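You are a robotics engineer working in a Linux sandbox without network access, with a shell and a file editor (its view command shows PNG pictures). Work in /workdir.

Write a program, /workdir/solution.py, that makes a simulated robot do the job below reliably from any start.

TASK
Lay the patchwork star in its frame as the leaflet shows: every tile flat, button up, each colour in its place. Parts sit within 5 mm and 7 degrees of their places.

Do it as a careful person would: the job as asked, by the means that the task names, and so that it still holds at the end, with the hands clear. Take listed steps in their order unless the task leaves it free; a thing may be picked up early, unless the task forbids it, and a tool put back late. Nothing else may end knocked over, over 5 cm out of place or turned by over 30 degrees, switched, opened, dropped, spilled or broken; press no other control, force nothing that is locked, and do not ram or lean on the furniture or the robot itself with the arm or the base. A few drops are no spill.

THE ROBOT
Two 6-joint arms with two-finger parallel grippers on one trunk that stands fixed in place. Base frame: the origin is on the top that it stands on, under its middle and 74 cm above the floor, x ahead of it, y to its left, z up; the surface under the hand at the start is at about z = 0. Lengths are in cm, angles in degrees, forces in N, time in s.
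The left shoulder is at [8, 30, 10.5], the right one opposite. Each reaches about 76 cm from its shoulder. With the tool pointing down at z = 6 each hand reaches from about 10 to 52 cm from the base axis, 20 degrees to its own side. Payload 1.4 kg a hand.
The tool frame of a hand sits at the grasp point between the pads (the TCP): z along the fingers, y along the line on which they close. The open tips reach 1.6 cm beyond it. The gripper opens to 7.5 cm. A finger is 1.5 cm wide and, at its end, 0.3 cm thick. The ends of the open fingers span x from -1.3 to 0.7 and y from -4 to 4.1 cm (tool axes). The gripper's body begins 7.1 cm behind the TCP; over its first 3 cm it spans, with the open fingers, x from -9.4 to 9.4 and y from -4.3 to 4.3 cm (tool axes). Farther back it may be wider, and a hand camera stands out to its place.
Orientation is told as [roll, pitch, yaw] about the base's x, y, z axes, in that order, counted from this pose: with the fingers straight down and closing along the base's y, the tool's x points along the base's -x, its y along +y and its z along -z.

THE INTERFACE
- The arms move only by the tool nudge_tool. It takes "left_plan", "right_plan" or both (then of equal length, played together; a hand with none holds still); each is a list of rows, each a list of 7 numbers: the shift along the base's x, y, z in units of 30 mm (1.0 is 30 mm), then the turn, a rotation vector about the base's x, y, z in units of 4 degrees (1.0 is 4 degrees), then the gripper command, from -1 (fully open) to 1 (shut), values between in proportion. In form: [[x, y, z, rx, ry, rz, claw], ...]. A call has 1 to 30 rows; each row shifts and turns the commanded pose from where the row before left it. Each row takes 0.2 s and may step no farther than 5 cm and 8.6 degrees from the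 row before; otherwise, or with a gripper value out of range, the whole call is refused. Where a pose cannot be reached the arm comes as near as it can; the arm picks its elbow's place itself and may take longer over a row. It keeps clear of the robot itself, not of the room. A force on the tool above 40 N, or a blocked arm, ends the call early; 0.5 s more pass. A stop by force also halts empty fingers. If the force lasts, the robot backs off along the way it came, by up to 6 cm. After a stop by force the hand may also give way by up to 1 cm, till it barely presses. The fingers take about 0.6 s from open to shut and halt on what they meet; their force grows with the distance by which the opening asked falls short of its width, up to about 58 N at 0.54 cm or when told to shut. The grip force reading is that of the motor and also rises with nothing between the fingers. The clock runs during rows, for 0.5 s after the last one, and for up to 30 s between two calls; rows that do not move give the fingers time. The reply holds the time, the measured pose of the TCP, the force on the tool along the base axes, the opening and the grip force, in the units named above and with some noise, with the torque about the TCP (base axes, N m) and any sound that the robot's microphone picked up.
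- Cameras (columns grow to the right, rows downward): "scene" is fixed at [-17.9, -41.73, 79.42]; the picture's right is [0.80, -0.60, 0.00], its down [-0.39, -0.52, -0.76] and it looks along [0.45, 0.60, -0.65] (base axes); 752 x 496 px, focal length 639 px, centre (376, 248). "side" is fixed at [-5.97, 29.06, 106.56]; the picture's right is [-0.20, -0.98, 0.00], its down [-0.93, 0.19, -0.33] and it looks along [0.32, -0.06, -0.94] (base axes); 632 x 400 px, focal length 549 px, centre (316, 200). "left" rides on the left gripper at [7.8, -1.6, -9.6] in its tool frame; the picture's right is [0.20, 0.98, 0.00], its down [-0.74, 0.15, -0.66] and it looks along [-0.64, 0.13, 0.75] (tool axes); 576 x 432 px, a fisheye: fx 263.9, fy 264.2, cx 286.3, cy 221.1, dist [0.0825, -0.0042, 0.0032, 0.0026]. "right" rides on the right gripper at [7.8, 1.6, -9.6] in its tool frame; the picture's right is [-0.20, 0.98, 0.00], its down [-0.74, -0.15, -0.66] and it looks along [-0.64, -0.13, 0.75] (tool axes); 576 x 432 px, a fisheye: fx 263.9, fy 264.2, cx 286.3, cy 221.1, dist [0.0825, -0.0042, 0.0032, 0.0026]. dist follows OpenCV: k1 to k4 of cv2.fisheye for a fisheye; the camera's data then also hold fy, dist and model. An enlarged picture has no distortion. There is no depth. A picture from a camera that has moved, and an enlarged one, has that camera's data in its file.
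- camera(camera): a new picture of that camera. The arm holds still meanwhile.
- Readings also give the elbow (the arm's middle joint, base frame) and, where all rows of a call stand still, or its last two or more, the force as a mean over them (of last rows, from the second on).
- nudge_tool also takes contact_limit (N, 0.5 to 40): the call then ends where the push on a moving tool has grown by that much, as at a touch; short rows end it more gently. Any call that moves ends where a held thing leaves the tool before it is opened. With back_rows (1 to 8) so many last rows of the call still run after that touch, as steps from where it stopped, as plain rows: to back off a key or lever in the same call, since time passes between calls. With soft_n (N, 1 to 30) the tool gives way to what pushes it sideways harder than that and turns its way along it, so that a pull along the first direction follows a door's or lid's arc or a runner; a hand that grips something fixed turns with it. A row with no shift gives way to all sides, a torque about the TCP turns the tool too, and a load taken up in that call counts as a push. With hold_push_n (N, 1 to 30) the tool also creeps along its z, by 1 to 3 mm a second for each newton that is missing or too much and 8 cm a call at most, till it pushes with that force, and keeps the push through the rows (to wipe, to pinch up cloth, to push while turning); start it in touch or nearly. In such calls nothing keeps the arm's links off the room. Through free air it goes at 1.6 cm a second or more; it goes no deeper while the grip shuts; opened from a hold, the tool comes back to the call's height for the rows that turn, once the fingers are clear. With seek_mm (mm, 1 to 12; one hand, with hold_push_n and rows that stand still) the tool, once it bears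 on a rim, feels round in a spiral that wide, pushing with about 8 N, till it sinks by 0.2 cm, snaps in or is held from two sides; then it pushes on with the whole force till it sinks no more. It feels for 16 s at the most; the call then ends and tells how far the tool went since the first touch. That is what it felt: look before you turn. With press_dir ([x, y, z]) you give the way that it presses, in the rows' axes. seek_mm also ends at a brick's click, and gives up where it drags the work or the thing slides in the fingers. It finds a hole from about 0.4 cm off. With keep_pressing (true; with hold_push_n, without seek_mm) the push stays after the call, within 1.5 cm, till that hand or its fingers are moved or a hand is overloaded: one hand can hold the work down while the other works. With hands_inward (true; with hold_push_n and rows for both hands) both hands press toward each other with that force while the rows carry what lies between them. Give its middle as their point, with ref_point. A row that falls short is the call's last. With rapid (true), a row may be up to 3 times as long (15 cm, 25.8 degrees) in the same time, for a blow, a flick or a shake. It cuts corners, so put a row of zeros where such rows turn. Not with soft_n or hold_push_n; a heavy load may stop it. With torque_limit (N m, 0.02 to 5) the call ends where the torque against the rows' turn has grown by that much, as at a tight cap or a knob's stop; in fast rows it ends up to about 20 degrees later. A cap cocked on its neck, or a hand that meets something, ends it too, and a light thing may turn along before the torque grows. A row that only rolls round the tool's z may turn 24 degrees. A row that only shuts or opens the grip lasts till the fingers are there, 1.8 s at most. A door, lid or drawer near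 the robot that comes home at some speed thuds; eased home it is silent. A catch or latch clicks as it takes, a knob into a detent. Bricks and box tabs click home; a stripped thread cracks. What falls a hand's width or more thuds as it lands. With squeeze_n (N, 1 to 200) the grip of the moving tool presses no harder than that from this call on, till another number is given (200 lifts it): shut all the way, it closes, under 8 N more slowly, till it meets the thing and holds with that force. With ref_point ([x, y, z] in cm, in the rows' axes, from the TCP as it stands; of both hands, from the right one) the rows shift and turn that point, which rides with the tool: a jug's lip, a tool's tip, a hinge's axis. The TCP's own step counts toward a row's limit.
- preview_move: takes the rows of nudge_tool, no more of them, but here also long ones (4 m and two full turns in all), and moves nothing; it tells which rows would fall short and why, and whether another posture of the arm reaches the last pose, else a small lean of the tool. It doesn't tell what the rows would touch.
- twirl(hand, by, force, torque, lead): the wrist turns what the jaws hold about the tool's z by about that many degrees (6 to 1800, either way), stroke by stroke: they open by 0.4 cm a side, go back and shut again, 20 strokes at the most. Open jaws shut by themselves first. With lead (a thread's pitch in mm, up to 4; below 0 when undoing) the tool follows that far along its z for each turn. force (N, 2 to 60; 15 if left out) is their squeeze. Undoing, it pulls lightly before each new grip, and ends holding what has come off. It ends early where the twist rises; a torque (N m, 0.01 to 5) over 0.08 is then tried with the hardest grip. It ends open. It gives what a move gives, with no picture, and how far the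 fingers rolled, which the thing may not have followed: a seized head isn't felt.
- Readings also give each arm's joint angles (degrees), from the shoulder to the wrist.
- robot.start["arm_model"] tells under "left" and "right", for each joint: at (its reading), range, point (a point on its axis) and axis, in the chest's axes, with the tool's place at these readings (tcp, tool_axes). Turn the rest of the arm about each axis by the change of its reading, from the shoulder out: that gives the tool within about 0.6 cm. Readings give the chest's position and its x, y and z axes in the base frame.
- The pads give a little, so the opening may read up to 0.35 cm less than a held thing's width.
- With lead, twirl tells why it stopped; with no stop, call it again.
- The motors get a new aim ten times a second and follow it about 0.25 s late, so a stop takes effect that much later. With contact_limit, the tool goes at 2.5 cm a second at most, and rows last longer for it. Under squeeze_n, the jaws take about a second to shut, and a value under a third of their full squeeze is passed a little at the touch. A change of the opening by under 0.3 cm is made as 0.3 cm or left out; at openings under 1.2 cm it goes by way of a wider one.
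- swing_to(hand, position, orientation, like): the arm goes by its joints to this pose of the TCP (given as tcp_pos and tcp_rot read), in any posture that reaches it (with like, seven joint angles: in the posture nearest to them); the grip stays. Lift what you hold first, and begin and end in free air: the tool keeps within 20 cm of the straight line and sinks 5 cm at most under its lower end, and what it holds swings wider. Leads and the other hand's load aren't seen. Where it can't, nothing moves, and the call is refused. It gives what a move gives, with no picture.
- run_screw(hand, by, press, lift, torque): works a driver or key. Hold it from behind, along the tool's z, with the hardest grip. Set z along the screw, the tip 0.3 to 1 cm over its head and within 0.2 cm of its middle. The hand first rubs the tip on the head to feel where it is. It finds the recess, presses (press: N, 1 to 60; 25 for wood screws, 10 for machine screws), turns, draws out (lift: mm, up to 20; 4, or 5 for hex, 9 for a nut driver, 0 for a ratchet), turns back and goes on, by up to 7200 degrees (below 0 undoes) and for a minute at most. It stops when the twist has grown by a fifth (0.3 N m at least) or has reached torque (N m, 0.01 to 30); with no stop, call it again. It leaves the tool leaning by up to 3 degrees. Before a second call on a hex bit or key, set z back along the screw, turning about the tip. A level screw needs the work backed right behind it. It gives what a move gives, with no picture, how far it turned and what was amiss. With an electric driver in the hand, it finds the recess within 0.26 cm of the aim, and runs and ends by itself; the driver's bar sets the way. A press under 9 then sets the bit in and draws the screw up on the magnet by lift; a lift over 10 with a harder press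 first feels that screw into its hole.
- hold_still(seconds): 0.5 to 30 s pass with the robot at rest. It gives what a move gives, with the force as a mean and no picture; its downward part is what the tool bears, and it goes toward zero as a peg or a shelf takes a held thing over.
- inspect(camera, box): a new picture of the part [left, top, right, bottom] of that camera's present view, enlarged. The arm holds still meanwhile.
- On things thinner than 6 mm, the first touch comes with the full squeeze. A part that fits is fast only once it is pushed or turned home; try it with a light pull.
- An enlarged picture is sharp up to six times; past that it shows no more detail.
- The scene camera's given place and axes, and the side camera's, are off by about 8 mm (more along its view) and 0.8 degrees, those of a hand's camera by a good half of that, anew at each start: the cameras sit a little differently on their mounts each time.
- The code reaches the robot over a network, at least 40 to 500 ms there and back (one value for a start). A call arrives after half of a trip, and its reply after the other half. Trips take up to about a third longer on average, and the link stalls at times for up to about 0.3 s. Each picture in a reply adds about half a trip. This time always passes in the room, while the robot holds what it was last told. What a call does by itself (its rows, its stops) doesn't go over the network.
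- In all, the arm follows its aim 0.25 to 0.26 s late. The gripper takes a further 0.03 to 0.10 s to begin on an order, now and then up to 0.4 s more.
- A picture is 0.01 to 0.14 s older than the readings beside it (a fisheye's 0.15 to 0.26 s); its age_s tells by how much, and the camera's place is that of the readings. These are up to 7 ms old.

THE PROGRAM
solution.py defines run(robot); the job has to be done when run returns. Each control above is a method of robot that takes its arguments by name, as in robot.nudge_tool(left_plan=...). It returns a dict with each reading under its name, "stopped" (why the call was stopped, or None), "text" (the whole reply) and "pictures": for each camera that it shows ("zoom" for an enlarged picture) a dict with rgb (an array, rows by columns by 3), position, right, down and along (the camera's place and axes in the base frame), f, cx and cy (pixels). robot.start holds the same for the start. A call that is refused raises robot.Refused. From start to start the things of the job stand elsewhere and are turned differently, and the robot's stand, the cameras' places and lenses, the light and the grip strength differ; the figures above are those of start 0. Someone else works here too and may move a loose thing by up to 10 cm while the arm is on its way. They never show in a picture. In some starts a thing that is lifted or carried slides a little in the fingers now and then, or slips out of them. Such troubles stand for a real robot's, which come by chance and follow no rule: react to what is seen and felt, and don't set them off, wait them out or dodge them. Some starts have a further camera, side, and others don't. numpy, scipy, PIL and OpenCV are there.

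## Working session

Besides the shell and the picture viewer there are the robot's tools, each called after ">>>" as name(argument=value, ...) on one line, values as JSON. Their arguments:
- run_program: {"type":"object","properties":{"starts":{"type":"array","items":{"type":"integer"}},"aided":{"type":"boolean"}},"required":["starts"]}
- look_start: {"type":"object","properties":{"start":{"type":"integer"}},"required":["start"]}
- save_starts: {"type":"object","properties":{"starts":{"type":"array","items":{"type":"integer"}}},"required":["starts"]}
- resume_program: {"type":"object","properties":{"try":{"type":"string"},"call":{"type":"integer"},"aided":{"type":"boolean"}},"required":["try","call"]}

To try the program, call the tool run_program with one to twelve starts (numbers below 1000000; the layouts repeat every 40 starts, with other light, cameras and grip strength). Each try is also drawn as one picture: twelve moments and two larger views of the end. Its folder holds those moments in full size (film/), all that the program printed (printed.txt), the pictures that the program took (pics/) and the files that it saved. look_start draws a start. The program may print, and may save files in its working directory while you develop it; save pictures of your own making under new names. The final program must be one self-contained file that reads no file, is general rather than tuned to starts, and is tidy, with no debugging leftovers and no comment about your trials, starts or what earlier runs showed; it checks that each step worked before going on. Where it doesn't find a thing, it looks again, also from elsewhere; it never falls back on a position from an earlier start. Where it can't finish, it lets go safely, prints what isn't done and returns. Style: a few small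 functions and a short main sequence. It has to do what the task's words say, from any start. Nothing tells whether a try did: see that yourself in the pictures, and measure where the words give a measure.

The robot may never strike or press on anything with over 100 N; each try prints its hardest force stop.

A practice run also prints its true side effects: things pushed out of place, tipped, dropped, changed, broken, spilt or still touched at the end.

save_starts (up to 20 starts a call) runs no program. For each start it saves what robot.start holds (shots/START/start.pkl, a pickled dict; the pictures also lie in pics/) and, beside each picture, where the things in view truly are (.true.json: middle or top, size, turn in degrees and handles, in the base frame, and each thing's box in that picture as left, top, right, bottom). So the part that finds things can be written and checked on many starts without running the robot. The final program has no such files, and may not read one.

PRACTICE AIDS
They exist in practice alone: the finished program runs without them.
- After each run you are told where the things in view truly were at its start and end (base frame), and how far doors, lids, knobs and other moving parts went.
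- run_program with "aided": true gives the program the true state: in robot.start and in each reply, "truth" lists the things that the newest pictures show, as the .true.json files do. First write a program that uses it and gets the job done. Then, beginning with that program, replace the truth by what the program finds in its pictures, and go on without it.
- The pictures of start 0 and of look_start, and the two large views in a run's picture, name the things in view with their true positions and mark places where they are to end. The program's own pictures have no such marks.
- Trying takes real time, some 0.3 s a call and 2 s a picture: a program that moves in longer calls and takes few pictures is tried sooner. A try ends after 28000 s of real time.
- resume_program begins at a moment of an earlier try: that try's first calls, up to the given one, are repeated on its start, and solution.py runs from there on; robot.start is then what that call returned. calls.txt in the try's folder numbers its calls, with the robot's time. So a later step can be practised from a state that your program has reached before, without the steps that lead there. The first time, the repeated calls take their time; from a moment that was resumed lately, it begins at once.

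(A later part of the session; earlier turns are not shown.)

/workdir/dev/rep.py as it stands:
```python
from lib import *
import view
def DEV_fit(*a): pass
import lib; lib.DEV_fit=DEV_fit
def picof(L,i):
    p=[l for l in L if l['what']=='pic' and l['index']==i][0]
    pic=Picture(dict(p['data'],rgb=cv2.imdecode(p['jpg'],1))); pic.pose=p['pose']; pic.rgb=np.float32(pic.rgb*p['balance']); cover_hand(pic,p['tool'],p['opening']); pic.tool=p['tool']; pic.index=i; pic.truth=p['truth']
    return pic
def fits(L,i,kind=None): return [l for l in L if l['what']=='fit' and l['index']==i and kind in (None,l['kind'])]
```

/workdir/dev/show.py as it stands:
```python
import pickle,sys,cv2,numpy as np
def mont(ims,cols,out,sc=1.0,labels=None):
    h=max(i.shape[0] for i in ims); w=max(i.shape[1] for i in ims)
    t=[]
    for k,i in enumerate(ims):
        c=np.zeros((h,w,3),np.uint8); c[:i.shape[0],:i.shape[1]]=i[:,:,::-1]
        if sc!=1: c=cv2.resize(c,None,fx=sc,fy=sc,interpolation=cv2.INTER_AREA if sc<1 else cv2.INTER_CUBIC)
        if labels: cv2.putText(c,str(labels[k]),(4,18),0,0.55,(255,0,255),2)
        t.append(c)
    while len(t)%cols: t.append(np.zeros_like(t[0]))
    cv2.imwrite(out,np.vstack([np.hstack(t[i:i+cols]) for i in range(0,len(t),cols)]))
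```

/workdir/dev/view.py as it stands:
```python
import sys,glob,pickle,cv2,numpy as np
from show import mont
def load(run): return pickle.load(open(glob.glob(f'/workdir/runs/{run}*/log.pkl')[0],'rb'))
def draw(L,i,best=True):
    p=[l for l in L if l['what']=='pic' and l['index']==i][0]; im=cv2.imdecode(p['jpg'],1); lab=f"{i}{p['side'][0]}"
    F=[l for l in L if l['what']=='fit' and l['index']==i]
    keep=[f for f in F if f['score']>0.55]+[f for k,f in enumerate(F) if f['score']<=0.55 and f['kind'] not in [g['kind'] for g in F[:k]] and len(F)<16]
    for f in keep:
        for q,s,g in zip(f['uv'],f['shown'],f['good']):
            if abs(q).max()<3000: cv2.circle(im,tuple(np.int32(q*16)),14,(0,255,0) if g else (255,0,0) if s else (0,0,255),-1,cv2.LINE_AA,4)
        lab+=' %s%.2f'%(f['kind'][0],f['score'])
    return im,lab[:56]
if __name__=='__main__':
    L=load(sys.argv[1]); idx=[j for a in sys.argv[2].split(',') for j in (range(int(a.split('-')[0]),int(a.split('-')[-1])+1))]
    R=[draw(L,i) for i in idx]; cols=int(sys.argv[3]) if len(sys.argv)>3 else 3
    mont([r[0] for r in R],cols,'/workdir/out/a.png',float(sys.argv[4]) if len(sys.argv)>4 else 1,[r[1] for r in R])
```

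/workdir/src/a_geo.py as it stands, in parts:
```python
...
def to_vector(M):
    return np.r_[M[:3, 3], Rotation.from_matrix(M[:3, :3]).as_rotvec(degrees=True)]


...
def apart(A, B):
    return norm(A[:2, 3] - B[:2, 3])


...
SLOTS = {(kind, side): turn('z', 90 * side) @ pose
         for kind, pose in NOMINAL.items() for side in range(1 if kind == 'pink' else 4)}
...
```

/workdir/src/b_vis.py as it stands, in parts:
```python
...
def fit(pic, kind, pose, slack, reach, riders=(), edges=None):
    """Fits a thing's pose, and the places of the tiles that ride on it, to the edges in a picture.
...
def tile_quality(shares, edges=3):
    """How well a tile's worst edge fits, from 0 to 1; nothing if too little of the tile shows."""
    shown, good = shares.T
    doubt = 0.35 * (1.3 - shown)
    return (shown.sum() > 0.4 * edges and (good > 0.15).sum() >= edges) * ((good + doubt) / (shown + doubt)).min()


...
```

```bash
cd /workdir/dev; cat > rid.py <<'EOF'
from rep import *
import lib,collections
S=collections.defaultdict(list)
for run in sys.argv[1:]:
    L=view.load(run); seen=set(); P={l['index']:l for l in L if l['what']=='pic'}
    for l in L:
        if l['what']=='fit' and l['kind']=='frame' and len(l['riders'])>=1 and l['score']>.6 and l['index'] not in seen and P[l['index']]['opening']>2:
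            seen.add(l['index']); R=[]
            for M in l['riders']:
                s=min(SLOTS,key=lambda s:apart(SLOTS[s],M)); R.append((s,SLOTS[s]))
            pic=picof(L,l['index']); R2=[(s[0],M) for s,M in R]
            f=fit(pic,'frame',l['pose'],(1,1,.8,2,2,4),1.2,R2); f=fit(pic,'frame',f.pose,(1,1,.8,2,2,4),.3,R2)
            for (s,M),Q,sh in zip(R,f.riders,f.shares[1:]):
                a,b=sh.mean(0)
                if a>.5: S[s[0]].append((b/a,tile_quality(sh),*to_vector(inv(M)@Q)[[0,1,5]],l['index'],s[1]))
for k,v in S.items():
    v=np.array(v); print(k,len(v),'ratio',np.percentile(v[:,0],[0,5,25,50]),'quality',np.percentile(v[:,1],[0,5,25,50]),'mean',v[:,2:5].mean(0),'sd',v[:,2:5].std(0),'max',abs(v[:,2:5]).max(0),'worst',v[v[:,0].argsort()[:3],5:].tolist())
EOF
timeout 500 python rid.py 012_start15 012_start0; grep -h "laid" ../runs/012_start15/log.txt | tail -1; python view.py 012_start15 169,178,179-187 4 0.65
```

```text
yellow 89 ratio [0.66 0.75 0.85 0.92] quality [0.   0.3  0.73 0.84] mean [-0.01 -0.01  0.04] sd [0.07 0.07 0.41] max [0.23 0.32 2.19] worst [[143.0, 3.0], [103.0, 3.0], [133.0, 0.0]]
white 73 ratio [0.64 0.74 0.91 0.95] quality [0.   0.57 0.86 0.93] mean [-0.03  0.01 -0.06] sd [0.08 0.04 0.16] max [0.16 0.09 0.65] worst [[138.0, 2.0], [103.0, 1.0], [133.0, 2.0]]
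red 46 ratio [0.52 0.62 0.72 0.8 ] quality [0.   0.06 0.63 0.71] mean [-0.02  0.05 -0.09] sd [0.06 0.04 0.25] max [0.13 0.11 0.69] worst [[178.0, 3.0], [178.0, 2.0], [151.0, 2.0]]
blue 21 ratio [0.47 0.59 0.72 0.79] quality [0.   0.   0.   0.72] mean [-0.02 -0.02  0.11] sd [0.06 0.05 0.44] max [0.12 0.11 1.45] worst [[178.0, 3.0], [171.0, 3.0], [192.0, 3.0]]
pink 2 ratio [0.86 0.87 0.89 0.91] quality [0.79 0.79 0.82 0.85] mean [-0.09  0.03 -0.18] sd [0.01 0.   0.01] max [0.1  0.03 0.18] worst [[186.0, 0.0], [187.0, 0.0]]
[689 p186 t1207] laid b2:0.8/0.9[ 0.18 -0.03 -0.1 ] b0:0.6/0.8[-0.03 -0.12  0.37] p0:0.8/0.9[-0.04  0.   -0.06]
```

View /workdir/out/a.png

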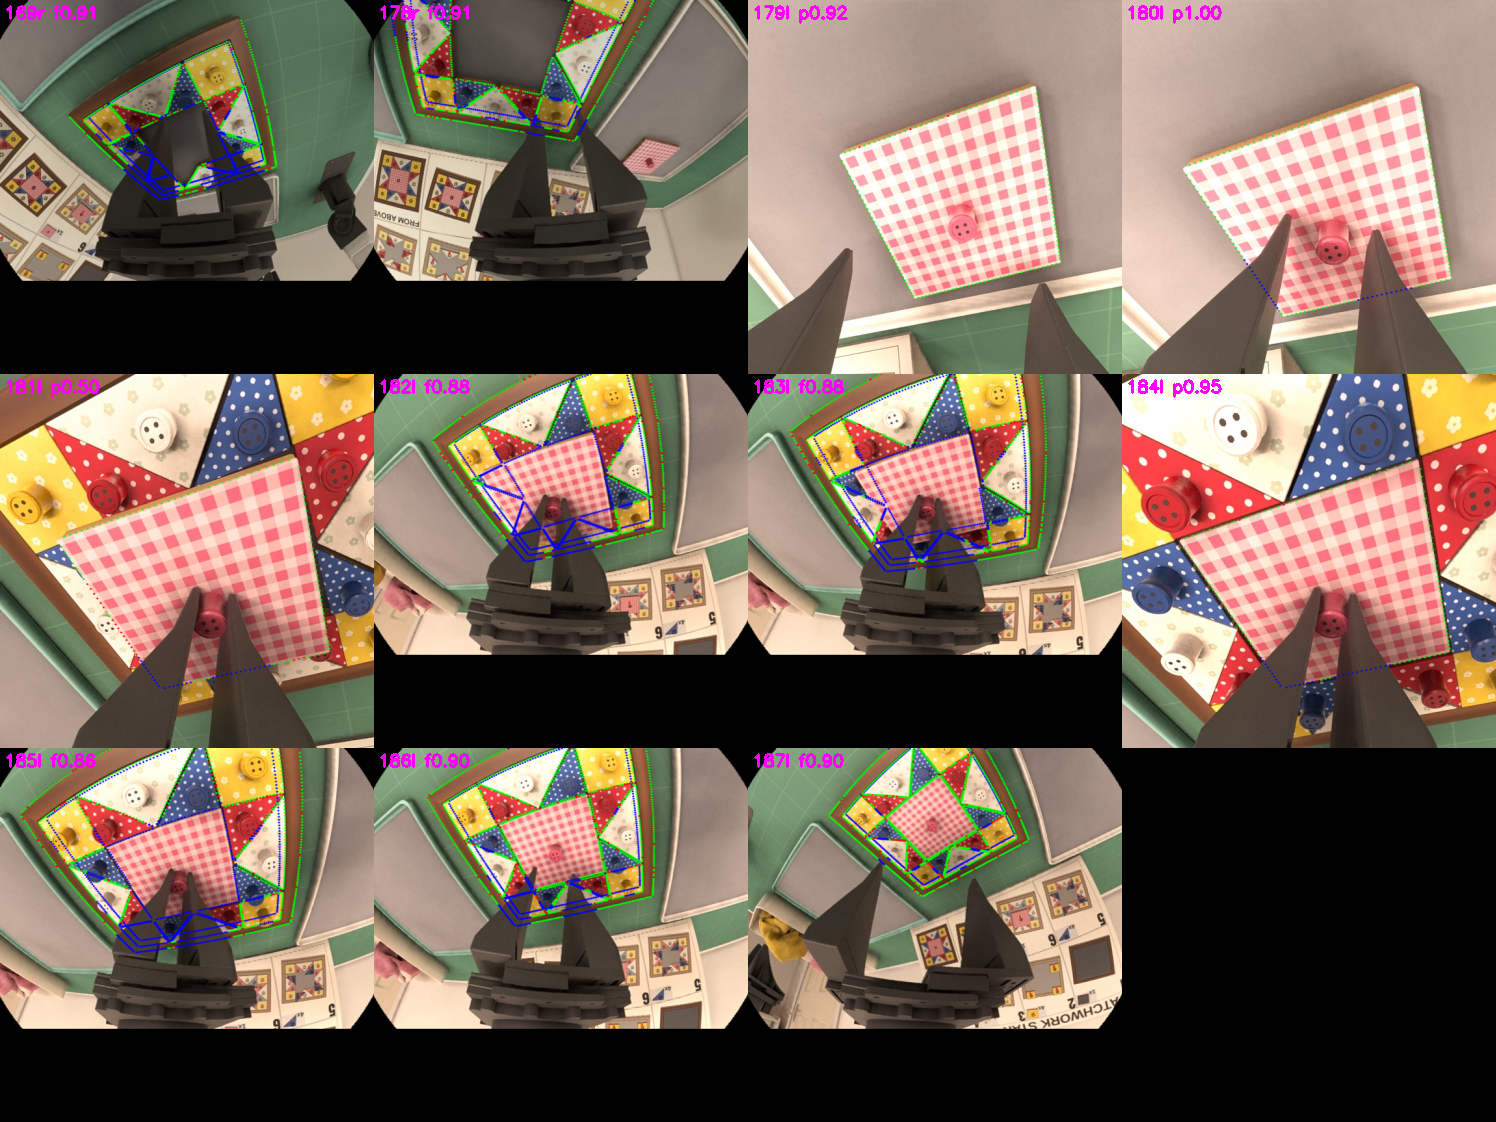

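```bash
cd /workdir; ls; wc -l src/*; cat build.sh; cat src/a_geo.py
```

```text
__pycache__
build.sh
dev
out
pics
runs
shots
solution.py
src
src_bak1
src_bak2
start0
  109 src/a_geo.py
  272 src/b_vis.py
   20 src/c_hand.py
  211 src/d_arm.py
  372 src/e_task.py
   40 src/z_dev.py
 1024 total
#!/bin/bash
cd /workdir/src
if [ "$1" = final ]; then cat [a-y]_*.py | grep -v '# DEV$' > ../solution.py; else cat [a-z]_*.py $2 > ../solution.py; fi
python -m py_compile ../solution.py && wc -l ../solution.py
"""Lays the patchwork star tile by tile, in the leaflet's order, guided by the hand cameras."""
from contextlib import suppress
from itertools import product
from types import SimpleNamespace as Record

import cv2
import numpy as np
from numpy.linalg import inv, norm
from scipy.ndimage import gaussian_filter1d
from scipy.optimize import linear_sum_assignment
from scipy.spatial.transform import Rotation

# ---------------------------------------------------------------- poses (4 x 4; cm and degrees)


def shift(x=0, y=0, z=0):
    M = np.eye(4)
    M[:3, 3] = x, y, z
    return M


def turn(axis, angle):
    i, j = dict(x=(1, 2), y=(2, 0), z=(0, 1))[axis]
    c, s = np.cos(np.radians(angle)), np.sin(np.radians(angle))
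    M = np.eye(4)
    M[[i, i, j, j], [i, j, i, j]] = c, -s, s, c
    return M


def flat(x, y, z, yaw):
    return shift(x, y, z) @ turn('z', yaw)


def from_vector(v):
    M = shift(*v[:3])
    M[:3, :3] = Rotation.from_rotvec(v[3:], degrees=True).as_matrix()
    return M


def to_vector(M):
    return np.r_[M[:3, 3], Rotation.from_matrix(M[:3, :3]).as_rotvec(degrees=True)]


def yaw_of(M):
    return np.degrees(np.arctan2(M[1, 0] - M[0, 1], M[0, 0] + M[1, 1]))


def apart(A, B):
    return norm(A[:2, 3] - B[:2, 3])


def moved(M, points):
    return np.asarray(points) @ M[:3, :3].T + M[:3, 3]


def unit(v):
    return v / norm(v, axis=-1, keepdims=True)


def at_height(points, z):
    return np.c_[points, np.full(len(points), z)]


def square(half):
    return half * np.array([[1., -1], [1, 1], [-1, 1], [-1, -1]])


def sides(corners):
    return zip(corners, np.roll(corners, -1, 0))


def outside(corners, point):
    """How far a point lies beyond each side of a polygon."""
    return np.array([np.linalg.det([point[:2] - a, unit(b - a)]) for a, b in sides(corners)])


def circle(radius, n=12):
    angles = np.arange(n) * 2 * np.pi / n
    return radius * np.c_[np.cos(angles), np.sin(angles)]


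# ---------------------------------------------------------------- the kit, as the leaflet shows it

INNER, OUTER, FLOOR, RIM = 9.0, 10.6, 1.2, 1.8
SEAM, THICK, BUTTON_RADIUS, BUTTON_TOP = 0.72, 0.9, 0.75, 2.4
POINT = np.array([[0, 0], [4.4, 0], [0, 4.4]]) - 1.29
SHAPE = dict(yellow=square(2.22), white=np.array([[-4.43, 1.83], [0, -2.6], [4.43, 1.83]]), red=POINT, blue=POINT,
             pink=square(4.47))
SYMMETRY = dict(yellow=90, white=360, red=360, blue=360, pink=90, frame=90)

# Weights of red, green and blue that fall at a thing's rim, and at the seam from a tile's fabric to its wood.
TINT = dict(yellow=(0.6, 0.4, -0.4), white=(0.3, 0.2, 0.5), red=(1, -0.85, 0), blue=(-0.75, 0, 1),
            pink=(0.55, 0, 0.45), frame=(1, -1, -0.5), finger=(0, -1, 0))
SEAM_TINT = dict(yellow=(-1.66, 2, -0.34), white=(-1, 0, 1), red=(0, -1.5, 1.5), blue=(-0.5, -0.5, 1), pink=(0, -1.5, 1.5))

NOMINAL = dict(yellow=flat(6.75, 6.75, FLOOR, 0), white=flat(0, 7.14, FLOOR, 0), red=flat(-3.19, 5.81, FLOOR, 0),
               blue=flat(3.19, 5.81, FLOOR, 90), pink=flat(0, 0, FLOOR, 0))
SLOTS = {(kind, side): turn('z', 90 * side) @ pose
         for kind, pose in NOMINAL.items() for side in range(1 if kind == 'pink' else 4)}

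# A tile comes down clear of its neighbours and is then slid outward, a little beyond its place, so
# that the middle stays as wide as it can be. The white one enters askew, the pink one corner first.
ROUTE = dict(
    yellow=[shift(-0.7, -0.7), shift(-0.25, -0.25), shift(0.2, 0.2, -0.1)],
    white=[shift(0, -0.25) @ turn('z', 20) @ shift(0, -1.83), shift(0, -1.5), shift(0, -0.4), shift(0, 0.25, -0.1)],
    red=[shift(0.55, -1.3), shift(0.15, -0.4), shift(-0.15, 0.33, -0.1)],
    blue=[shift(-1.3, 0.55), shift(-0.4, 0.15), shift(0.33, -0.15, -0.1)],
    pink=[from_vector([-0.25, -0.25, 1, -3.5, 3.5, 0]), from_vector([0.25, 0.25, 1, -3.5, 3.5, 0]),
          shift(0.2, 0.2, 0.5), shift(0.1, 0.1, -0.15)])
```

```bash
cd /workdir; cat src/b_vis.py src/c_hand.py
```

```text
# ---------------------------------------------------------------- seeing

EDGE_BIAS, LYING = 0.5, (1, 1, 0.6, 2.5, 2.5, 8)


class Picture:
    """A hand camera's picture, with its pose and a mask of what shows the table."""

    def __init__(self, data):
        self.rgb = data['rgb'].astype(np.float32)
        self.focal = np.array([data['f'], data.get('fy', data['f'])])
        self.centre = np.array([data['cx'], data['cy']])
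        self.fisheye = data['dist'] if data.get('model') == 'fisheye' else None
        axes = Rotation.from_matrix(np.transpose([data['right'], data['down'], data['along']]))
        self.pose = from_vector(np.r_[data['position'], axes.as_rotvec(degrees=True)])
        v, u = np.indices(self.rgb.shape[:2])
        radius = np.hypot(u - self.centre[0], v - self.centre[1])
        self.clear = np.uint8(radius < (np.inf if self.fisheye is None else 1.15 * self.focal[0]))
        self.neighbours = []

    def project(self, points):
        P = moved(inv(self.pose), points)
        if self.fisheye is None:
            return P[..., :2] / np.maximum(P[..., 2:], 0.5) * self.focal + self.centre
        r = np.hypot(P[..., 0], P[..., 1]) + 1e-9
        t = np.minimum(np.arctan2(r, P[..., 2]), 1.4)
        bent = t * np.polyval([*self.fisheye[::-1], 1], t * t)
        return P[..., :2] * (bent / r)[..., None] * self.focal + self.centre

    def cover(self, mask, pose, corners):
        """Blanks out what a convex body with these corners hides."""
        points = moved(pose, (corners[:, None] + corners).reshape(-1, 3) / 2)
        cv2.fillConvexPoly(mask, cv2.convexHull(np.int32(np.round(self.project(points)))), 0)


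def ground(half, grain, z):
    steps = np.arange(-half, half, 1 / grain)
    return np.stack(np.meshgrid(steps, steps, [z], indexing='ij'), -1)[:, :, 0]


def sample(image, uv):
    uv = uv.astype(np.float32)
    return cv2.remap(image, uv[..., 0], uv[..., 1], cv2.INTER_LINEAR)


def prism(points, low, high):
    return np.vstack([at_height(points, low), at_height(points, high)])


def along(a, b, tint, margin=0.25):
    """Points on the edge from a to b, each with the edge's direction and the tint that is high on its left."""
    steps = np.linspace(margin, norm(b - a) - margin, int(4 * norm(b - a)))[:, None]
    return np.c_[a + steps * unit(b - a), np.tile([*unit(b - a), *tint], (len(steps), 1))]


def outline(pic, kind, pose, neighbours):
    """The sharp edges of a thing in this picture. Where a tile shows its side, that is the seam."""
    eye, edges = (inv(pose) @ pic.pose)[:3, 3], []
    if kind == 'frame':
        outer, inner = square(OUTER), square(INNER)[::-1]
        return ([along(*at_height(side, RIM), TINT[kind]) for side, d in zip(sides(outer), outside(outer, eye)) if d < 0.5]
                + [along(*at_height(side, FLOOR if d > 0 else RIM), TINT[kind])
                   for side, d in zip(sides(inner), outside(inner, eye))])
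    for (a, b), d in zip(sides(SHAPE[kind]), outside(SHAPE[kind], eye)):
        before = [*((a + b) / 2 + 0.4 * unit(b - a)[::-1] * [1, -1]), 0.55]
        bare = (SEAM * d * pic.focal[0] / norm(eye - before) ** 2 > 4
                and not any(fills(k, moved(inv(M) @ pose, before)) for k, M in neighbours))
        edges.append(along(*at_height([a, b], SEAM if bare else THICK), (SEAM_TINT if bare else TINT)[kind]))
    return edges


def fills(kind, point):
    """Whether a point, in a thing's own axes, lies within it."""
    if kind == 'frame':
        return point[2] < RIM + 0.2 and abs(point[:2]).max() > INNER
    return point[2] < THICK and outside(SHAPE[kind], point).max() < 0


def free_of(pic, tiles):
    """Masks of what these tiles leave in sight, and of what their buttons alone do."""
    beside, over = pic.clear.copy(), pic.clear.copy()
    for kind, pose in tiles:
        pic.cover(beside, pose, prism(SHAPE[kind] * 1.06, 0, THICK))
        pic.cover(over, pose, prism(circle(BUTTON_RADIUS), THICK, BUTTON_TOP))
    return beside & over, over


def find_edges(pic, masks, backing, points, ways, tints, reach):
    """Searches across each edge point for the sharpest fall of its tint."""
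    uv = pic.project(points)
    tangent = (pic.project(points + 0.01 * ways) - uv) * 100
    normal = unit(tangent)[:, ::-1] * [-1, 1]
    scale = pic.focal[0] / norm(points - pic.pose[:3, 3], axis=1)
    span = np.maximum(reach * scale, 3)
    steps = np.linspace(-1.5, 1.5, 31)
    line = uv[:, None] + (span[:, None] * steps)[..., None] * normal[:, None]
    tint = sum(sample(pic.rgb, line + s * tangent[:, None]) for s in (-0.16, -0.08, 0, 0.08, 0.16)) / 5
    fall = -gaussian_filter1d((tint * tints[:, None]).sum(2), 1.5, axis=1, order=1)
    free = np.where(backing[:, None], sample(masks[0], line), sample(masks[1], line)) > 0
    best = 4 + (fall * free * np.exp(-0.5 * steps ** 2))[:, 4:-4].argmax(1)
    a, b, c = (fall[np.arange(len(uv)), best + k] for k in (-1, 0, 1))
    offset = steps[best] + 0.1 * np.clip(0.5 * (c - a) / np.maximum(2 * b - a - c, 1e-6), -1, 1)
    return Record(uv=uv + (offset * span)[:, None] * normal, normal=normal, scale=scale, shown=free[:, 11:20].all(1),
                  found=(b > 1.5) & (b >= a) & (b >= c))


def fit(pic, kind, pose, slack, reach, riders=(), edges=None):
    """Fits a thing's pose, and the places of the tiles that ride on it, to the edges in a picture.

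    slack tells how far the pose may be off along and about its axes, reach how far to search (cm).
    Gives the pose, the riders' poses and, for each thing, the share of each edge that shows and that fits.
    """
    kinds = [kind] + [k for k, _ in riders]
    places = [np.eye(4)] + [M for _, M in riders]
    things = [(k, pose @ M) for k, M in zip(kinds, places)]
    edges = [edges] if edges else [outline(pic, *thing, things if riders else pic.neighbours) for thing in things]
    marks = [np.vstack(e) for e in edges]
    owner = np.repeat(np.arange(len(kinds)), [len(m) for m in marks])
    tints = np.vstack(marks)[:, 6:]
    slack = np.r_[slack, EDGE_BIAS, [0.12, 0.12, 2] * len(riders)]
    x = np.zeros(len(slack))

    def placed(x):
        return [M @ flat(a, b, 0, c) for M, (a, b, c) in zip(places, np.r_[0, 0, 0, x[7:]].reshape(-1, 3))]

    def points(x, ahead=0):
        local = [moved(M, m[:, :3] + ahead * m[:, 3:6]) for M, m in zip(placed(x), marks)]
        return moved(pose @ from_vector(x[:6]), np.vstack(local))

    for reach in np.geomspace(reach, 0.1, 5):
        masks = free_of(pic, [(k, pose @ from_vector(x[:6]) @ M) for k, M in zip(kinds, placed(x)) if k in SHAPE])
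        seen = find_edges(pic, masks, (owner == 0) & bool(riders), points(x), points(x, 1) - points(x), tints, reach)

        def misses(x):
            pixels = ((pic.project(points(x)) - seen.uv) * seen.normal).sum(1) + x[6]
            return pixels / np.hypot(0.04 * seen.scale, 0.9)

        miss, J = misses(x), np.zeros((len(owner), len(x)))
        for k in range(min(len(x), 10)):
            columns = [k] if k < 7 else np.arange(k, len(x), 3)
            nudged = x + 0.01 * np.isin(np.arange(len(x)), columns)
            J[np.arange(len(owner)), k if k < 7 else k + 3 * np.maximum(owner - 1, 0)] += (misses(nudged) - miss) * 100
        for width in reach * np.array([20, 10, 7, 5, 5]):
            weight = seen.shown * seen.found / (1 + (miss / width) ** 2)
            step = -np.linalg.solve(J.T * weight @ J + np.diag(slack ** -2.), J.T * weight @ miss + x / slack ** 2)
            x, miss = x + step, miss + J @ step
    good = seen.shown & seen.found & (abs(miss) < 1.3)
    cuts = np.cumsum([len(e) for thing in edges for e in thing])[:-1]
    shares = np.array([[s.mean(), g.mean()] for s, g in zip(np.split(seen.shown, cuts), np.split(good, cuts))])
    shares = np.split(shares, np.cumsum([len(thing) for thing in edges])[:-1])
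    DEBUG.update(bias=x[6], seen=seen, good=good, miss=miss, owner=owner, uv=pic.project(points(x)), cuts=cuts)  # DEV
    return Record(pose=pose @ from_vector(x[:6]), riders=placed(x)[1:], shares=shares)


def likeness(kind, rgb):
    """How much each pixel has the kind's colour."""
    r, g, b = np.moveaxis(np.log(rgb + 12), -1, 0)
    if kind == 'yellow':
        return np.clip(np.minimum(r, g) - b, 0, 0.5) + 0.5 * g
    if kind == 'white':
        return np.minimum(np.minimum(r, g), b)
    if kind == 'red':
        return np.clip(r - g - np.maximum(g - b, 0), 0, 0.7)
    if kind == 'blue':
        return np.clip(b - np.maximum(r, g), 0, 0.4)
    if kind == 'pink':
        return r + 0.5 * np.clip(r - g, -0.2, 0.3) - np.maximum(g - b, 0)
    return np.clip(np.minimum(r - g, 2 * (g - b) + 0.05), 0, 0.3)


def template(kind, yaw, grain):
    """Masks of the kind's shape, and of the shape with its surroundings, from above."""
    half = int(grain * (16.5 if kind == 'frame' else norm(SHAPE[kind], axis=1).max() + 1))
    size = (2 * half + 1,) * 2
    shape = np.zeros(np.multiply(size, 4), np.uint8)
    for corners, ink in [(square(OUTER), 255), (square(INNER), 0)] if kind == 'frame' else [(SHAPE[kind], 255)]:
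        corners = (corners @ turn('z', yaw)[:2, :2].T)[:, ::-1]
        cv2.fillConvexPoly(shape, np.int32((corners * grain + half + 0.5) * 64 - 8), ink, shift=4)
    wide = cv2.dilate(shape, cv2.getStructuringElement(cv2.MORPH_ELLIPSE, (2 * int(grain * 3.6) + 1,) * 2))
    return [np.float32(cv2.resize(m, size, interpolation=cv2.INTER_AREA)) / 255 for m in (shape, wide)]


def candidates(pic, kind, plane, spread):
    """Rough poses, best first, at which a thing on this plane and near its origin matches the picture."""
    grain, top, least, size = (1.5, RIM, 0.3, 16) if kind == 'frame' else (3, THICK, 0.5, 7)
    grid = ground(spread + size, grain, top)
    uv, eye = pic.project(moved(plane, grid)), (inv(plane) @ pic.pose)[:3, 3] - [0, 0, top]
    shown = sample(pic.clear, uv) * (norm(grid[..., :2] - eye[:2], axis=-1) < 2.5 * eye[2])
    value = likeness(kind, sample(cv2.GaussianBlur(pic.rgb, (0, 0), 0.07 * pic.focal[0] / max(eye[2], 8)), uv))
    value -= value.mean()
    sums = np.float32(np.dstack([shown, shown * value, shown * value ** 2]))
    best, yaws = np.zeros(shown.shape), np.zeros(shown.shape)
    for yaw in range(0, SYMMETRY[kind], 5 if kind in ('frame', 'pink') else 10):
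        shape, wide = template(kind, yaw, grain)
        inside, total, _ = cv2.split(cv2.filter2D(sums, -1, shape, borderType=cv2.BORDER_CONSTANT))
        n, first, second = cv2.split(cv2.filter2D(sums, -1, wide, borderType=cv2.BORDER_CONSTANT) + 1e-3)
        spreads = (inside - inside ** 2 / n) * (second - first ** 2 / n + 0.03 ** 2 * n)
        score = (total - inside * first / n) / np.sqrt(np.maximum(spreads, 1e-6))
        score *= (n > least * wide.sum()) & (inside > least * shape.sum())
        yaws[score > best] = yaw
        best = np.maximum(best, score)
    best *= norm(grid[..., :2], axis=-1) < spread
    peaks = np.argwhere((best == cv2.dilate(best, np.ones((9, 9)))) & (best > (0.35 if kind == 'frame' else 0.5)))
    peaks = sorted(peaks, key=lambda p: -best[tuple(p)])[:12]
    return [plane @ flat(*grid[i, j, :2], 0, yaws[i, j] - SYMMETRY[kind] * (yaws[i, j] > SYMMETRY[kind] / 2))
            for i, j in peaks]


def tile_quality(shares, edges=3):
    """How well a tile's worst edge fits, from 0 to 1; nothing if too little of the tile shows."""
    shown, good = shares.T
    doubt = 0.35 * (1.3 - shown)
    return (shown.sum() > 0.4 * edges and (good > 0.15).sum() >= edges) * ((good + doubt) / (shown + doubt)).min()


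def frame_quality(shares):
    """The same for the frame with the tiles in it, taken as a whole."""
    shown, good = shares[0].sum(0) + sum(0.15 * tile.sum(0) for tile in shares[1:])
    return (good > 1.3 and (shares[0][:, 1] > 0.15).sum() >= 2) * good / (shown + 0.05)


def has_colour(pic, kind, pose):
    """Whether the fabric of the tile at this pose is of the kind's colour."""
    points = np.vstack([np.linspace(a, b, 12) for a, b in sides(at_height(SHAPE[kind] * 0.8, THICK))])
    uv = pic.project(moved(pose, points))[None]
    colours = sample(pic.rgb, uv)[sample(pic.clear, uv) > 0]
    if not len(colours):
        return False
    r, g, b = np.median(np.log(colours + 12), axis=0)
    return dict(yellow=g - b > (0.12 if g < 5.5 else 0.02) and r - g < 0.3, white=abs(r - g) < 0.2 and abs(g - b) < 0.25,
                red=r - g > 0.4, blue=b - r > 0.25, pink=-0.1 < r - g < 0.7 and g - b < 0.2)[kind]


def tile_at(pic, kind, guess, slack=LYING, reach=0.6):
    """The tile that fits the picture near a guess, or None."""
    found = fit(pic, kind, guess, slack, reach)
    if pic.fisheye is None:
        found = fit(pic, kind, found.pose, slack, 0.2)
    score = tile_quality(found.shares[0], 2 if pic.fisheye is None else 3)
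    DEV_fit(pic, kind, guess, found, score)  # DEV
    if score > 0.5 and (pic.fisheye is None or has_colour(pic, kind, found.pose)):
        return Record(kind=kind, pose=found.pose, score=score * found.shares[0][:, 0].mean())


def tiles_near(pic, kind, plane, spread, slack=LYING):
    """The tiles of a kind that lie around the plane's origin, best first."""
    tiles = []
    found = [tile_at(pic, kind, guess, slack) for guess in candidates(pic, kind, plane, spread)]
    for tile in sorted(filter(None, found), key=lambda t: -t.score):
        if not any(overlap(tile, other) for other in tiles):
            tiles.append(tile)
    return tiles


def overlap(a, b):
    return apart(a.pose, b.pose) < (5.3 if 'pink' in (a.kind, b.kind) else 2.8)


def in_view(pic, points):
    """How well the picture would show a tile at each of these points, from 0 to 1."""
    shown = sample(cv2.erode(pic.clear, np.ones((31, 31)), borderValue=0), pic.project(points)[None])[0]
    return shown * np.exp(-(norm(points[:, :2] - pic.pose[:2, 3], axis=1) / 26) ** 4)


def bare_spots(pic, plane, radius):
    """The points round a plane's origin about which the picture shows a plain surface as far as the radius."""
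    grid = moved(plane, ground(22, 3, 0))
    uv = pic.project(grid)
    steps = cv2.morphologyEx(np.log(sample(cv2.GaussianBlur(pic.rgb, (0, 0), 1.5), uv) + 12), cv2.MORPH_GRADIENT, None)
    plain = np.pad(np.uint8(steps.max(2) < 0.2) & sample(pic.clear, uv), 1)
    return grid[cv2.distanceTransform(plain, cv2.DIST_L2, 5)[1:-1, 1:-1] > 3 * radius]


def finger_edges(opening):
    """The fingers' silhouette in the tool's frame, as the hand camera sees it."""
    rim = np.array([[-3.24, 0.1, -1.49], [-2.03, 0.03, -0.07], [-0.54, 0, 1.55], [0.41, 0, 1.56], [0.62, 0.2, 1.63],
                    [0.58, 0.74, -1.16], [0.59, 1.52, -3.04]]) + [0, opening / 2, 0]
    edges = []
    for line in (rim[::-1], rim * [1, -1, 1]):
        edges += [along(a, b, TINT['finger'], 0.1) for a, b in zip(line, line[1:])]
    return edges


def cover_hand(pic, tool, opening):
    """Masks the fingers and the gripper's body."""
    rings = [(1.72, -0.7, 0.7, 0.32), (-1.1, -3.0, 0.7, 0.85), (-4.6, -5.5, 0.7, 2.5), (-7.1, -6.0, 0.7, 2.5)]
    for side, (low, high) in product((1, -1), zip(rings, rings[1:])):
        pic.cover(pic.clear, tool, np.array([(x, side * (opening / 2 + y), z) for z, back, front, wide in (low, high)
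                                             for x in (back, front) for y in (-0.08, wide)]))
    if pic.fisheye is not None:
        pic.clear[int(pic.centre[1] + 0.4 * pic.focal[1]):] = 0
```

```bash
cd /workdir; cat src/d_arm.py
```

```text
# ---------------------------------------------------------------- the arms

DOWN = np.diag([-1., 1, -1, 1])
UPPER_ARM, FOREARM, LINK, SHOULDER = 26.4, 25.22, 7.4, 2.0
WRIST = shift(-4.4, 0, -16.62)
LOWEST, HIGHEST = np.array([-148, -80, 10, -160, -85, -118]), np.array([148, 110, 161, 11.7, 85, 118])
FRICTION = np.array([[-0.45, -1.55, -1.1, -1.1, -0.95, -0.8], [0.5, 1.1, 0.9, 1.1, 0.95, 0.75]])
NEAR_ENOUGH = np.array([0.05, 0.06, 0.07, 0.1, 0.12, 0.2])
WIDE, NARROW, CLEAR_HEIGHT = 7.5, 3.3, 8.0


class Trouble(Exception):
    """A step did not work out as it should."""


class Arm:
    """One arm with its gripper and camera. Its joints trail their command, which therefore leads them."""

    def __init__(self, robot, side):
        self.robot, self.side, self.sign = robot, side, 1 if side == 'left' else -1
        self.base = shift(6, 30 * self.sign, 10.5)
        self.read(robot.start)
        self.command, self.claw, self.lead = self.joints, -1, FRICTION.copy()
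        self.mounts, self.mount, self.held, self.parked = [], None, None, False
        self.view = self.develop(robot.start['pictures'][side])

    def read(self, reply):
        roll, pitch, yaw = reply[self.side + '_tcp_rot']
        self.tool = flat(*reply[self.side + '_tcp_pos'], yaw) @ turn('y', pitch) @ turn('x', roll) @ DOWN
        self.opening, self.joints = reply[self.side + '_gripper_width'], self.inverse(self.tool)
        self.posture = reply[self.side + '_joint angles']

    def forward(self, q):
        return (self.base @ turn('z', q[0]) @ shift(SHOULDER) @ turn('y', q[1]) @ shift(z=UPPER_ARM) @ turn('y', q[2])
                @ shift(z=FOREARM) @ turn('y', q[3] - 90) @ shift(z=-LINK) @ turn('x', q[4]) @ turn('z', q[5])
                @ DOWN @ inv(WRIST))

    def inverse(self, tool):
        wrist = inv(self.base) @ tool @ WRIST @ DOWN
        heading = np.arctan2(wrist[1, 3], wrist[0, 3])
        W = turn('z', -np.degrees(heading)) @ wrist
        lean = np.arctan2(-W[0, 2], W[2, 2])
        r, z = W[0, 3] - SHOULDER - LINK * np.sin(lean), W[2, 3] + LINK * np.cos(lean)
        elbow = np.arccos(np.clip((r * r + z * z - UPPER_ARM ** 2 - FOREARM ** 2) / (2 * UPPER_ARM * FOREARM), -1, 1))
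        rise = np.arctan2(z, r) + np.arctan2(FOREARM * np.sin(elbow), UPPER_ARM + FOREARM * np.cos(elbow))
        return np.degrees([heading, np.pi / 2 - rise, elbow, rise - elbow - lean, -np.arcsin(W[1, 2]),
                           np.arctan2(W[1, 0], W[1, 1])])

    def solve(self, tool):
        """Joint angles for a pose; where the wrist can't bend so far, the tool leans outward."""
        x, y, z = tool[:3, 3]
        pivot = flat(x, y, z, self.inverse(tool)[0])
        for lean in np.arange(0, 60, 0.5):
            q = self.inverse(pivot @ turn('y', -lean) @ inv(pivot) @ tool)
            if q[3] < HIGHEST[3] - 1.5:
                break
        return np.clip(q, LOWEST + 2, HIGHEST - 1.5)

    def strain(self, tool):
        """How awkward a pose is; infinite where the arm would have no room left to correct it."""
        q = self.inverse(tool)
        room = np.minimum(q - LOWEST, HIGHEST - q) - [5, 5, 2, 3.5, 5, 7]
        if room.min() < 0:
            return np.inf
        corners = moved(inv(self.base) @ tool, [(7.8, -1.6 * self.sign, -9.6), (0, 7, -8), (0, -7, -8)])
        cramped = (norm(corners[:, :2], axis=1) - [9.5, 7.5, 7.5]).min()
        return (q[5] / 110) ** 2 + np.exp(-room[3] / 2) + np.exp(-room[2] / 2) + 2 * np.logaddexp(0, -cramped)

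    def row(self, start, end):
        return [*(end[:3, 3] - start[:3, 3]) / 3, *to_vector(end @ inv(start))[3:] / 4, self.claw]

    def is_clear(self, path):
        """Whether the robot can go through these joint angles without meeting itself."""
        poses = [self.forward(q) for q in [self.command, *path]]
        rows = np.array([self.row(a, b) for a, b in zip(poses, poses[1:])]).tolist()
        return self.robot.preview_move(**{self.side + '_plan': rows})['text'].startswith('every')

    def send(self, aims, pace=1.0, rest=2, **options):
        """Plays a line through these joint angles."""
        rows = []
        for aim in aims:
            for n in range(1, 200):
                poses = [self.forward(q) for q in np.linspace(self.command, aim, n + 1)]
                steps = np.array([self.row(a, b) for a, b in zip(poses, poses[1:])])
                if norm(steps[:, :3], axis=1).max() < pace and norm(steps[:, 3:6], axis=1).max() < 2:
                    break
            rows, self.command = rows + steps.tolist(), aim
        rows += [[0.] * 6 + [float(self.claw)]] * rest
        for i in range(0, len(rows), 30):
            reply = self.robot.nudge_tool(**{self.side + '_plan': rows[i:i + 30]}, **options)
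            self.read(reply)
            DEV_move(self, reply)  # DEV
            behind = i + 30 >= len(rows) and abs(self.command - self.joints).max() > 7
            if reply['stopped'] or behind or 'out of reach' in reply['text']:
                self.recover()
                raise Trouble(f"the {self.side} arm was held up ({reply['stopped']})")

    def recover(self):
        """After a stop the command is unknown: lifts the hand and sets the command anew."""
        self.read(self.robot.nudge_tool(**{self.side + '_plan': [[0, 0, 0.5, 0, 0, 0, float(self.claw)]] * 3}))
        roll, pitch, yaw = Rotation.from_matrix((self.tool @ DOWN)[:3, :3]).as_euler('xyz', degrees=True)
        self.command = self.joints
        try:
            self.read(self.robot.swing_to(hand=self.side, position=self.tool[:3, 3].tolist(),
                                          orientation=[roll, pitch, yaw], like=self.posture))
        except self.robot.Refused:
            pass

    def load(self, q):
        """How much more friction each joint has in this posture: the shoulder's grows with the reach."""
        reach = UPPER_ARM * np.sin(np.radians(q[1])) + FOREARM * np.sin(np.radians(q[1] + q[2]))
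        return np.array([1, 0.1 + max(reach, 15) / 34, 1, 1, 1, 1])

    def drive(self, path, pace=1.0, learn=False):
        """Moves through these joint angles, each joint led by what its friction takes."""
        aims, start = [], self.joints
        for end in path:
            way = np.sign(end - start) * (abs(end - start) > NEAR_ENOUGH)
            lead = np.where(way > 0, self.lead[1], np.where(way < 0, self.lead[0], self.lead.mean(0)))
            aims, start = aims + [start + 0.8 * lead * self.load(start), end + lead * self.load(end)], end
        self.parked = False
        self.send(np.clip(aims, LOWEST + 0.2, HIGHEST - 0.2), pace)
        if learn:
            self.lead += 0.35 * ((self.command - self.joints) / self.load(start) - self.lead) * [way < 0, way > 0]
            self.lead = np.clip(self.lead, FRICTION - 0.8, FRICTION + 0.8)

    def go(self, tool, within=0.1, tries=4, pace=0.5, learn=True):
        """Goes straight to a nearby pose, and corrects till the readings agree."""
        q = self.solve(tool)
        for _ in range(tries):
            if mismatch(self.tool, self.forward(q)) < within:
                break
            self.drive([q], pace, learn)
        DEV_go(self, tool)  # DEV

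    def route(self, tool, *further):
        """A clear way up, round the arm's own base and down to a pose in the air; None if there is none."""
        level = max(self.tool[2, 3], tool[2, 3], CLEAR_HEIGHT)
        for farthest in (70, 22):
            out, back = (self.solve(self.roomy(M, level, farthest)) for M in (self.tool, tool))
            arc = [self.forward(q) for q in np.linspace(out, back, 2 + int(abs(back - out)[:3].max() / 15))]
            path = [self.joints]
            for M in [shift(z=level - M[2, 3]) @ M for M in [self.tool, *arc, tool]] + [tool]:
                if mismatch(M, self.forward(path[-1])) > 0.4 and abs(self.solve(M) - path[-1]).max() > 0.8:
                    path.append(self.solve(M))
            path = path[1:] or [self.solve(tool)]
            if self.is_clear(path + [self.solve(M) for M in further]):
                return path

    def roomy(self, tool, level, farthest):
        """The nearest pose at this level that is far enough out for the hand to turn."""
        reach = apart(tool, self.base)
        outward = unit(tool[:2, 3] - self.base[:2, 3]) * (np.clip(reach, 19, farthest) - reach)
        return shift(*outward, level - tool[2, 3]) @ tool

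    def travel(self, tool):
        path = self.route(tool)
        if not path:
            raise Trouble(f'the {self.side} arm finds no clear way')
        self.drive(path)

    def park(self):
        if not self.parked:
            self.travel(self.base @ turn('z', 25 * self.sign) @ shift(22, 0, 5) @ turn('y', -10) @ DOWN)
            self.parked = True

    def ease(self):
        """Takes the lead out of the command, so that the arm presses on nothing."""
        self.send([self.joints + self.lead.mean(0) * self.load(self.joints)], rest=1)

    def grip(self, opening):
        self.claw = 1 - 2 * opening / WIDE
        self.send([], rest=4 if opening else 7, squeeze_n=30)

    def develop(self, data):
        """A picture, placed by where it shows the open fingers and with the hand masked."""
        pic = Picture(data)
        if pic.fisheye is not None and self.opening > WIDE - 0.3 or self.mount is None:
            fingers = Picture(data)
            fingers.pose, fingers.rgb = inv(self.tool) @ pic.pose, 60 * np.log(np.clip(pic.rgb, 20, 140))
            found = fit(fingers, 'finger', np.eye(4), [0.5] * 3 + [0.4] * 3, 1.2, edges=finger_edges(self.opening))
            self.mounts.append(to_vector(inv(found.pose) @ fingers.pose))
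            self.mount = from_vector(np.median(self.mounts, axis=0))
            grey = np.median(pic.rgb[375:400, 240:330], axis=(0, 1))
            self.balance = grey.mean() / grey
        pic.pose, pic.rgb = self.tool @ self.mount, np.float32(pic.rgb * self.balance)
        cover_hand(pic, self.tool, self.opening)
        DEV_pic(self, data, pic)  # DEV
        return pic

    def look(self):
        self.view = self.develop(self.robot.camera(camera=self.side)['pictures'][self.side])
        return self.view

    def zoom(self, kind, pose, neighbours, margin=22):
        """An enlarged picture of the tile at this pose."""
        uv = self.view.project(moved(self.view.pose @ inv(self.tool @ self.mount) @ pose, at_height(SHAPE[kind], THICK)))
        half = min(np.ptp(uv, axis=0).max() / 2 + margin, 210)
        u, v = np.clip((uv.min(0) + uv.max(0)) / 2, half, np.array(self.view.clear.shape[::-1]) - half)
        box = [int(u - half), int(v - half), int(u + half), int(v + half)]
        pic = self.develop(self.robot.inspect(camera=self.side, box=box)['pictures']['zoom'])
        pic.neighbours = neighbours
        return pic


def mismatch(A, B):
    """The distance between two poses, with their turn counted at a tile's rim."""
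    v = to_vector(inv(A) @ B)
    return np.hypot(norm(v[:3]), 0.06 * norm(v[3:]))
```

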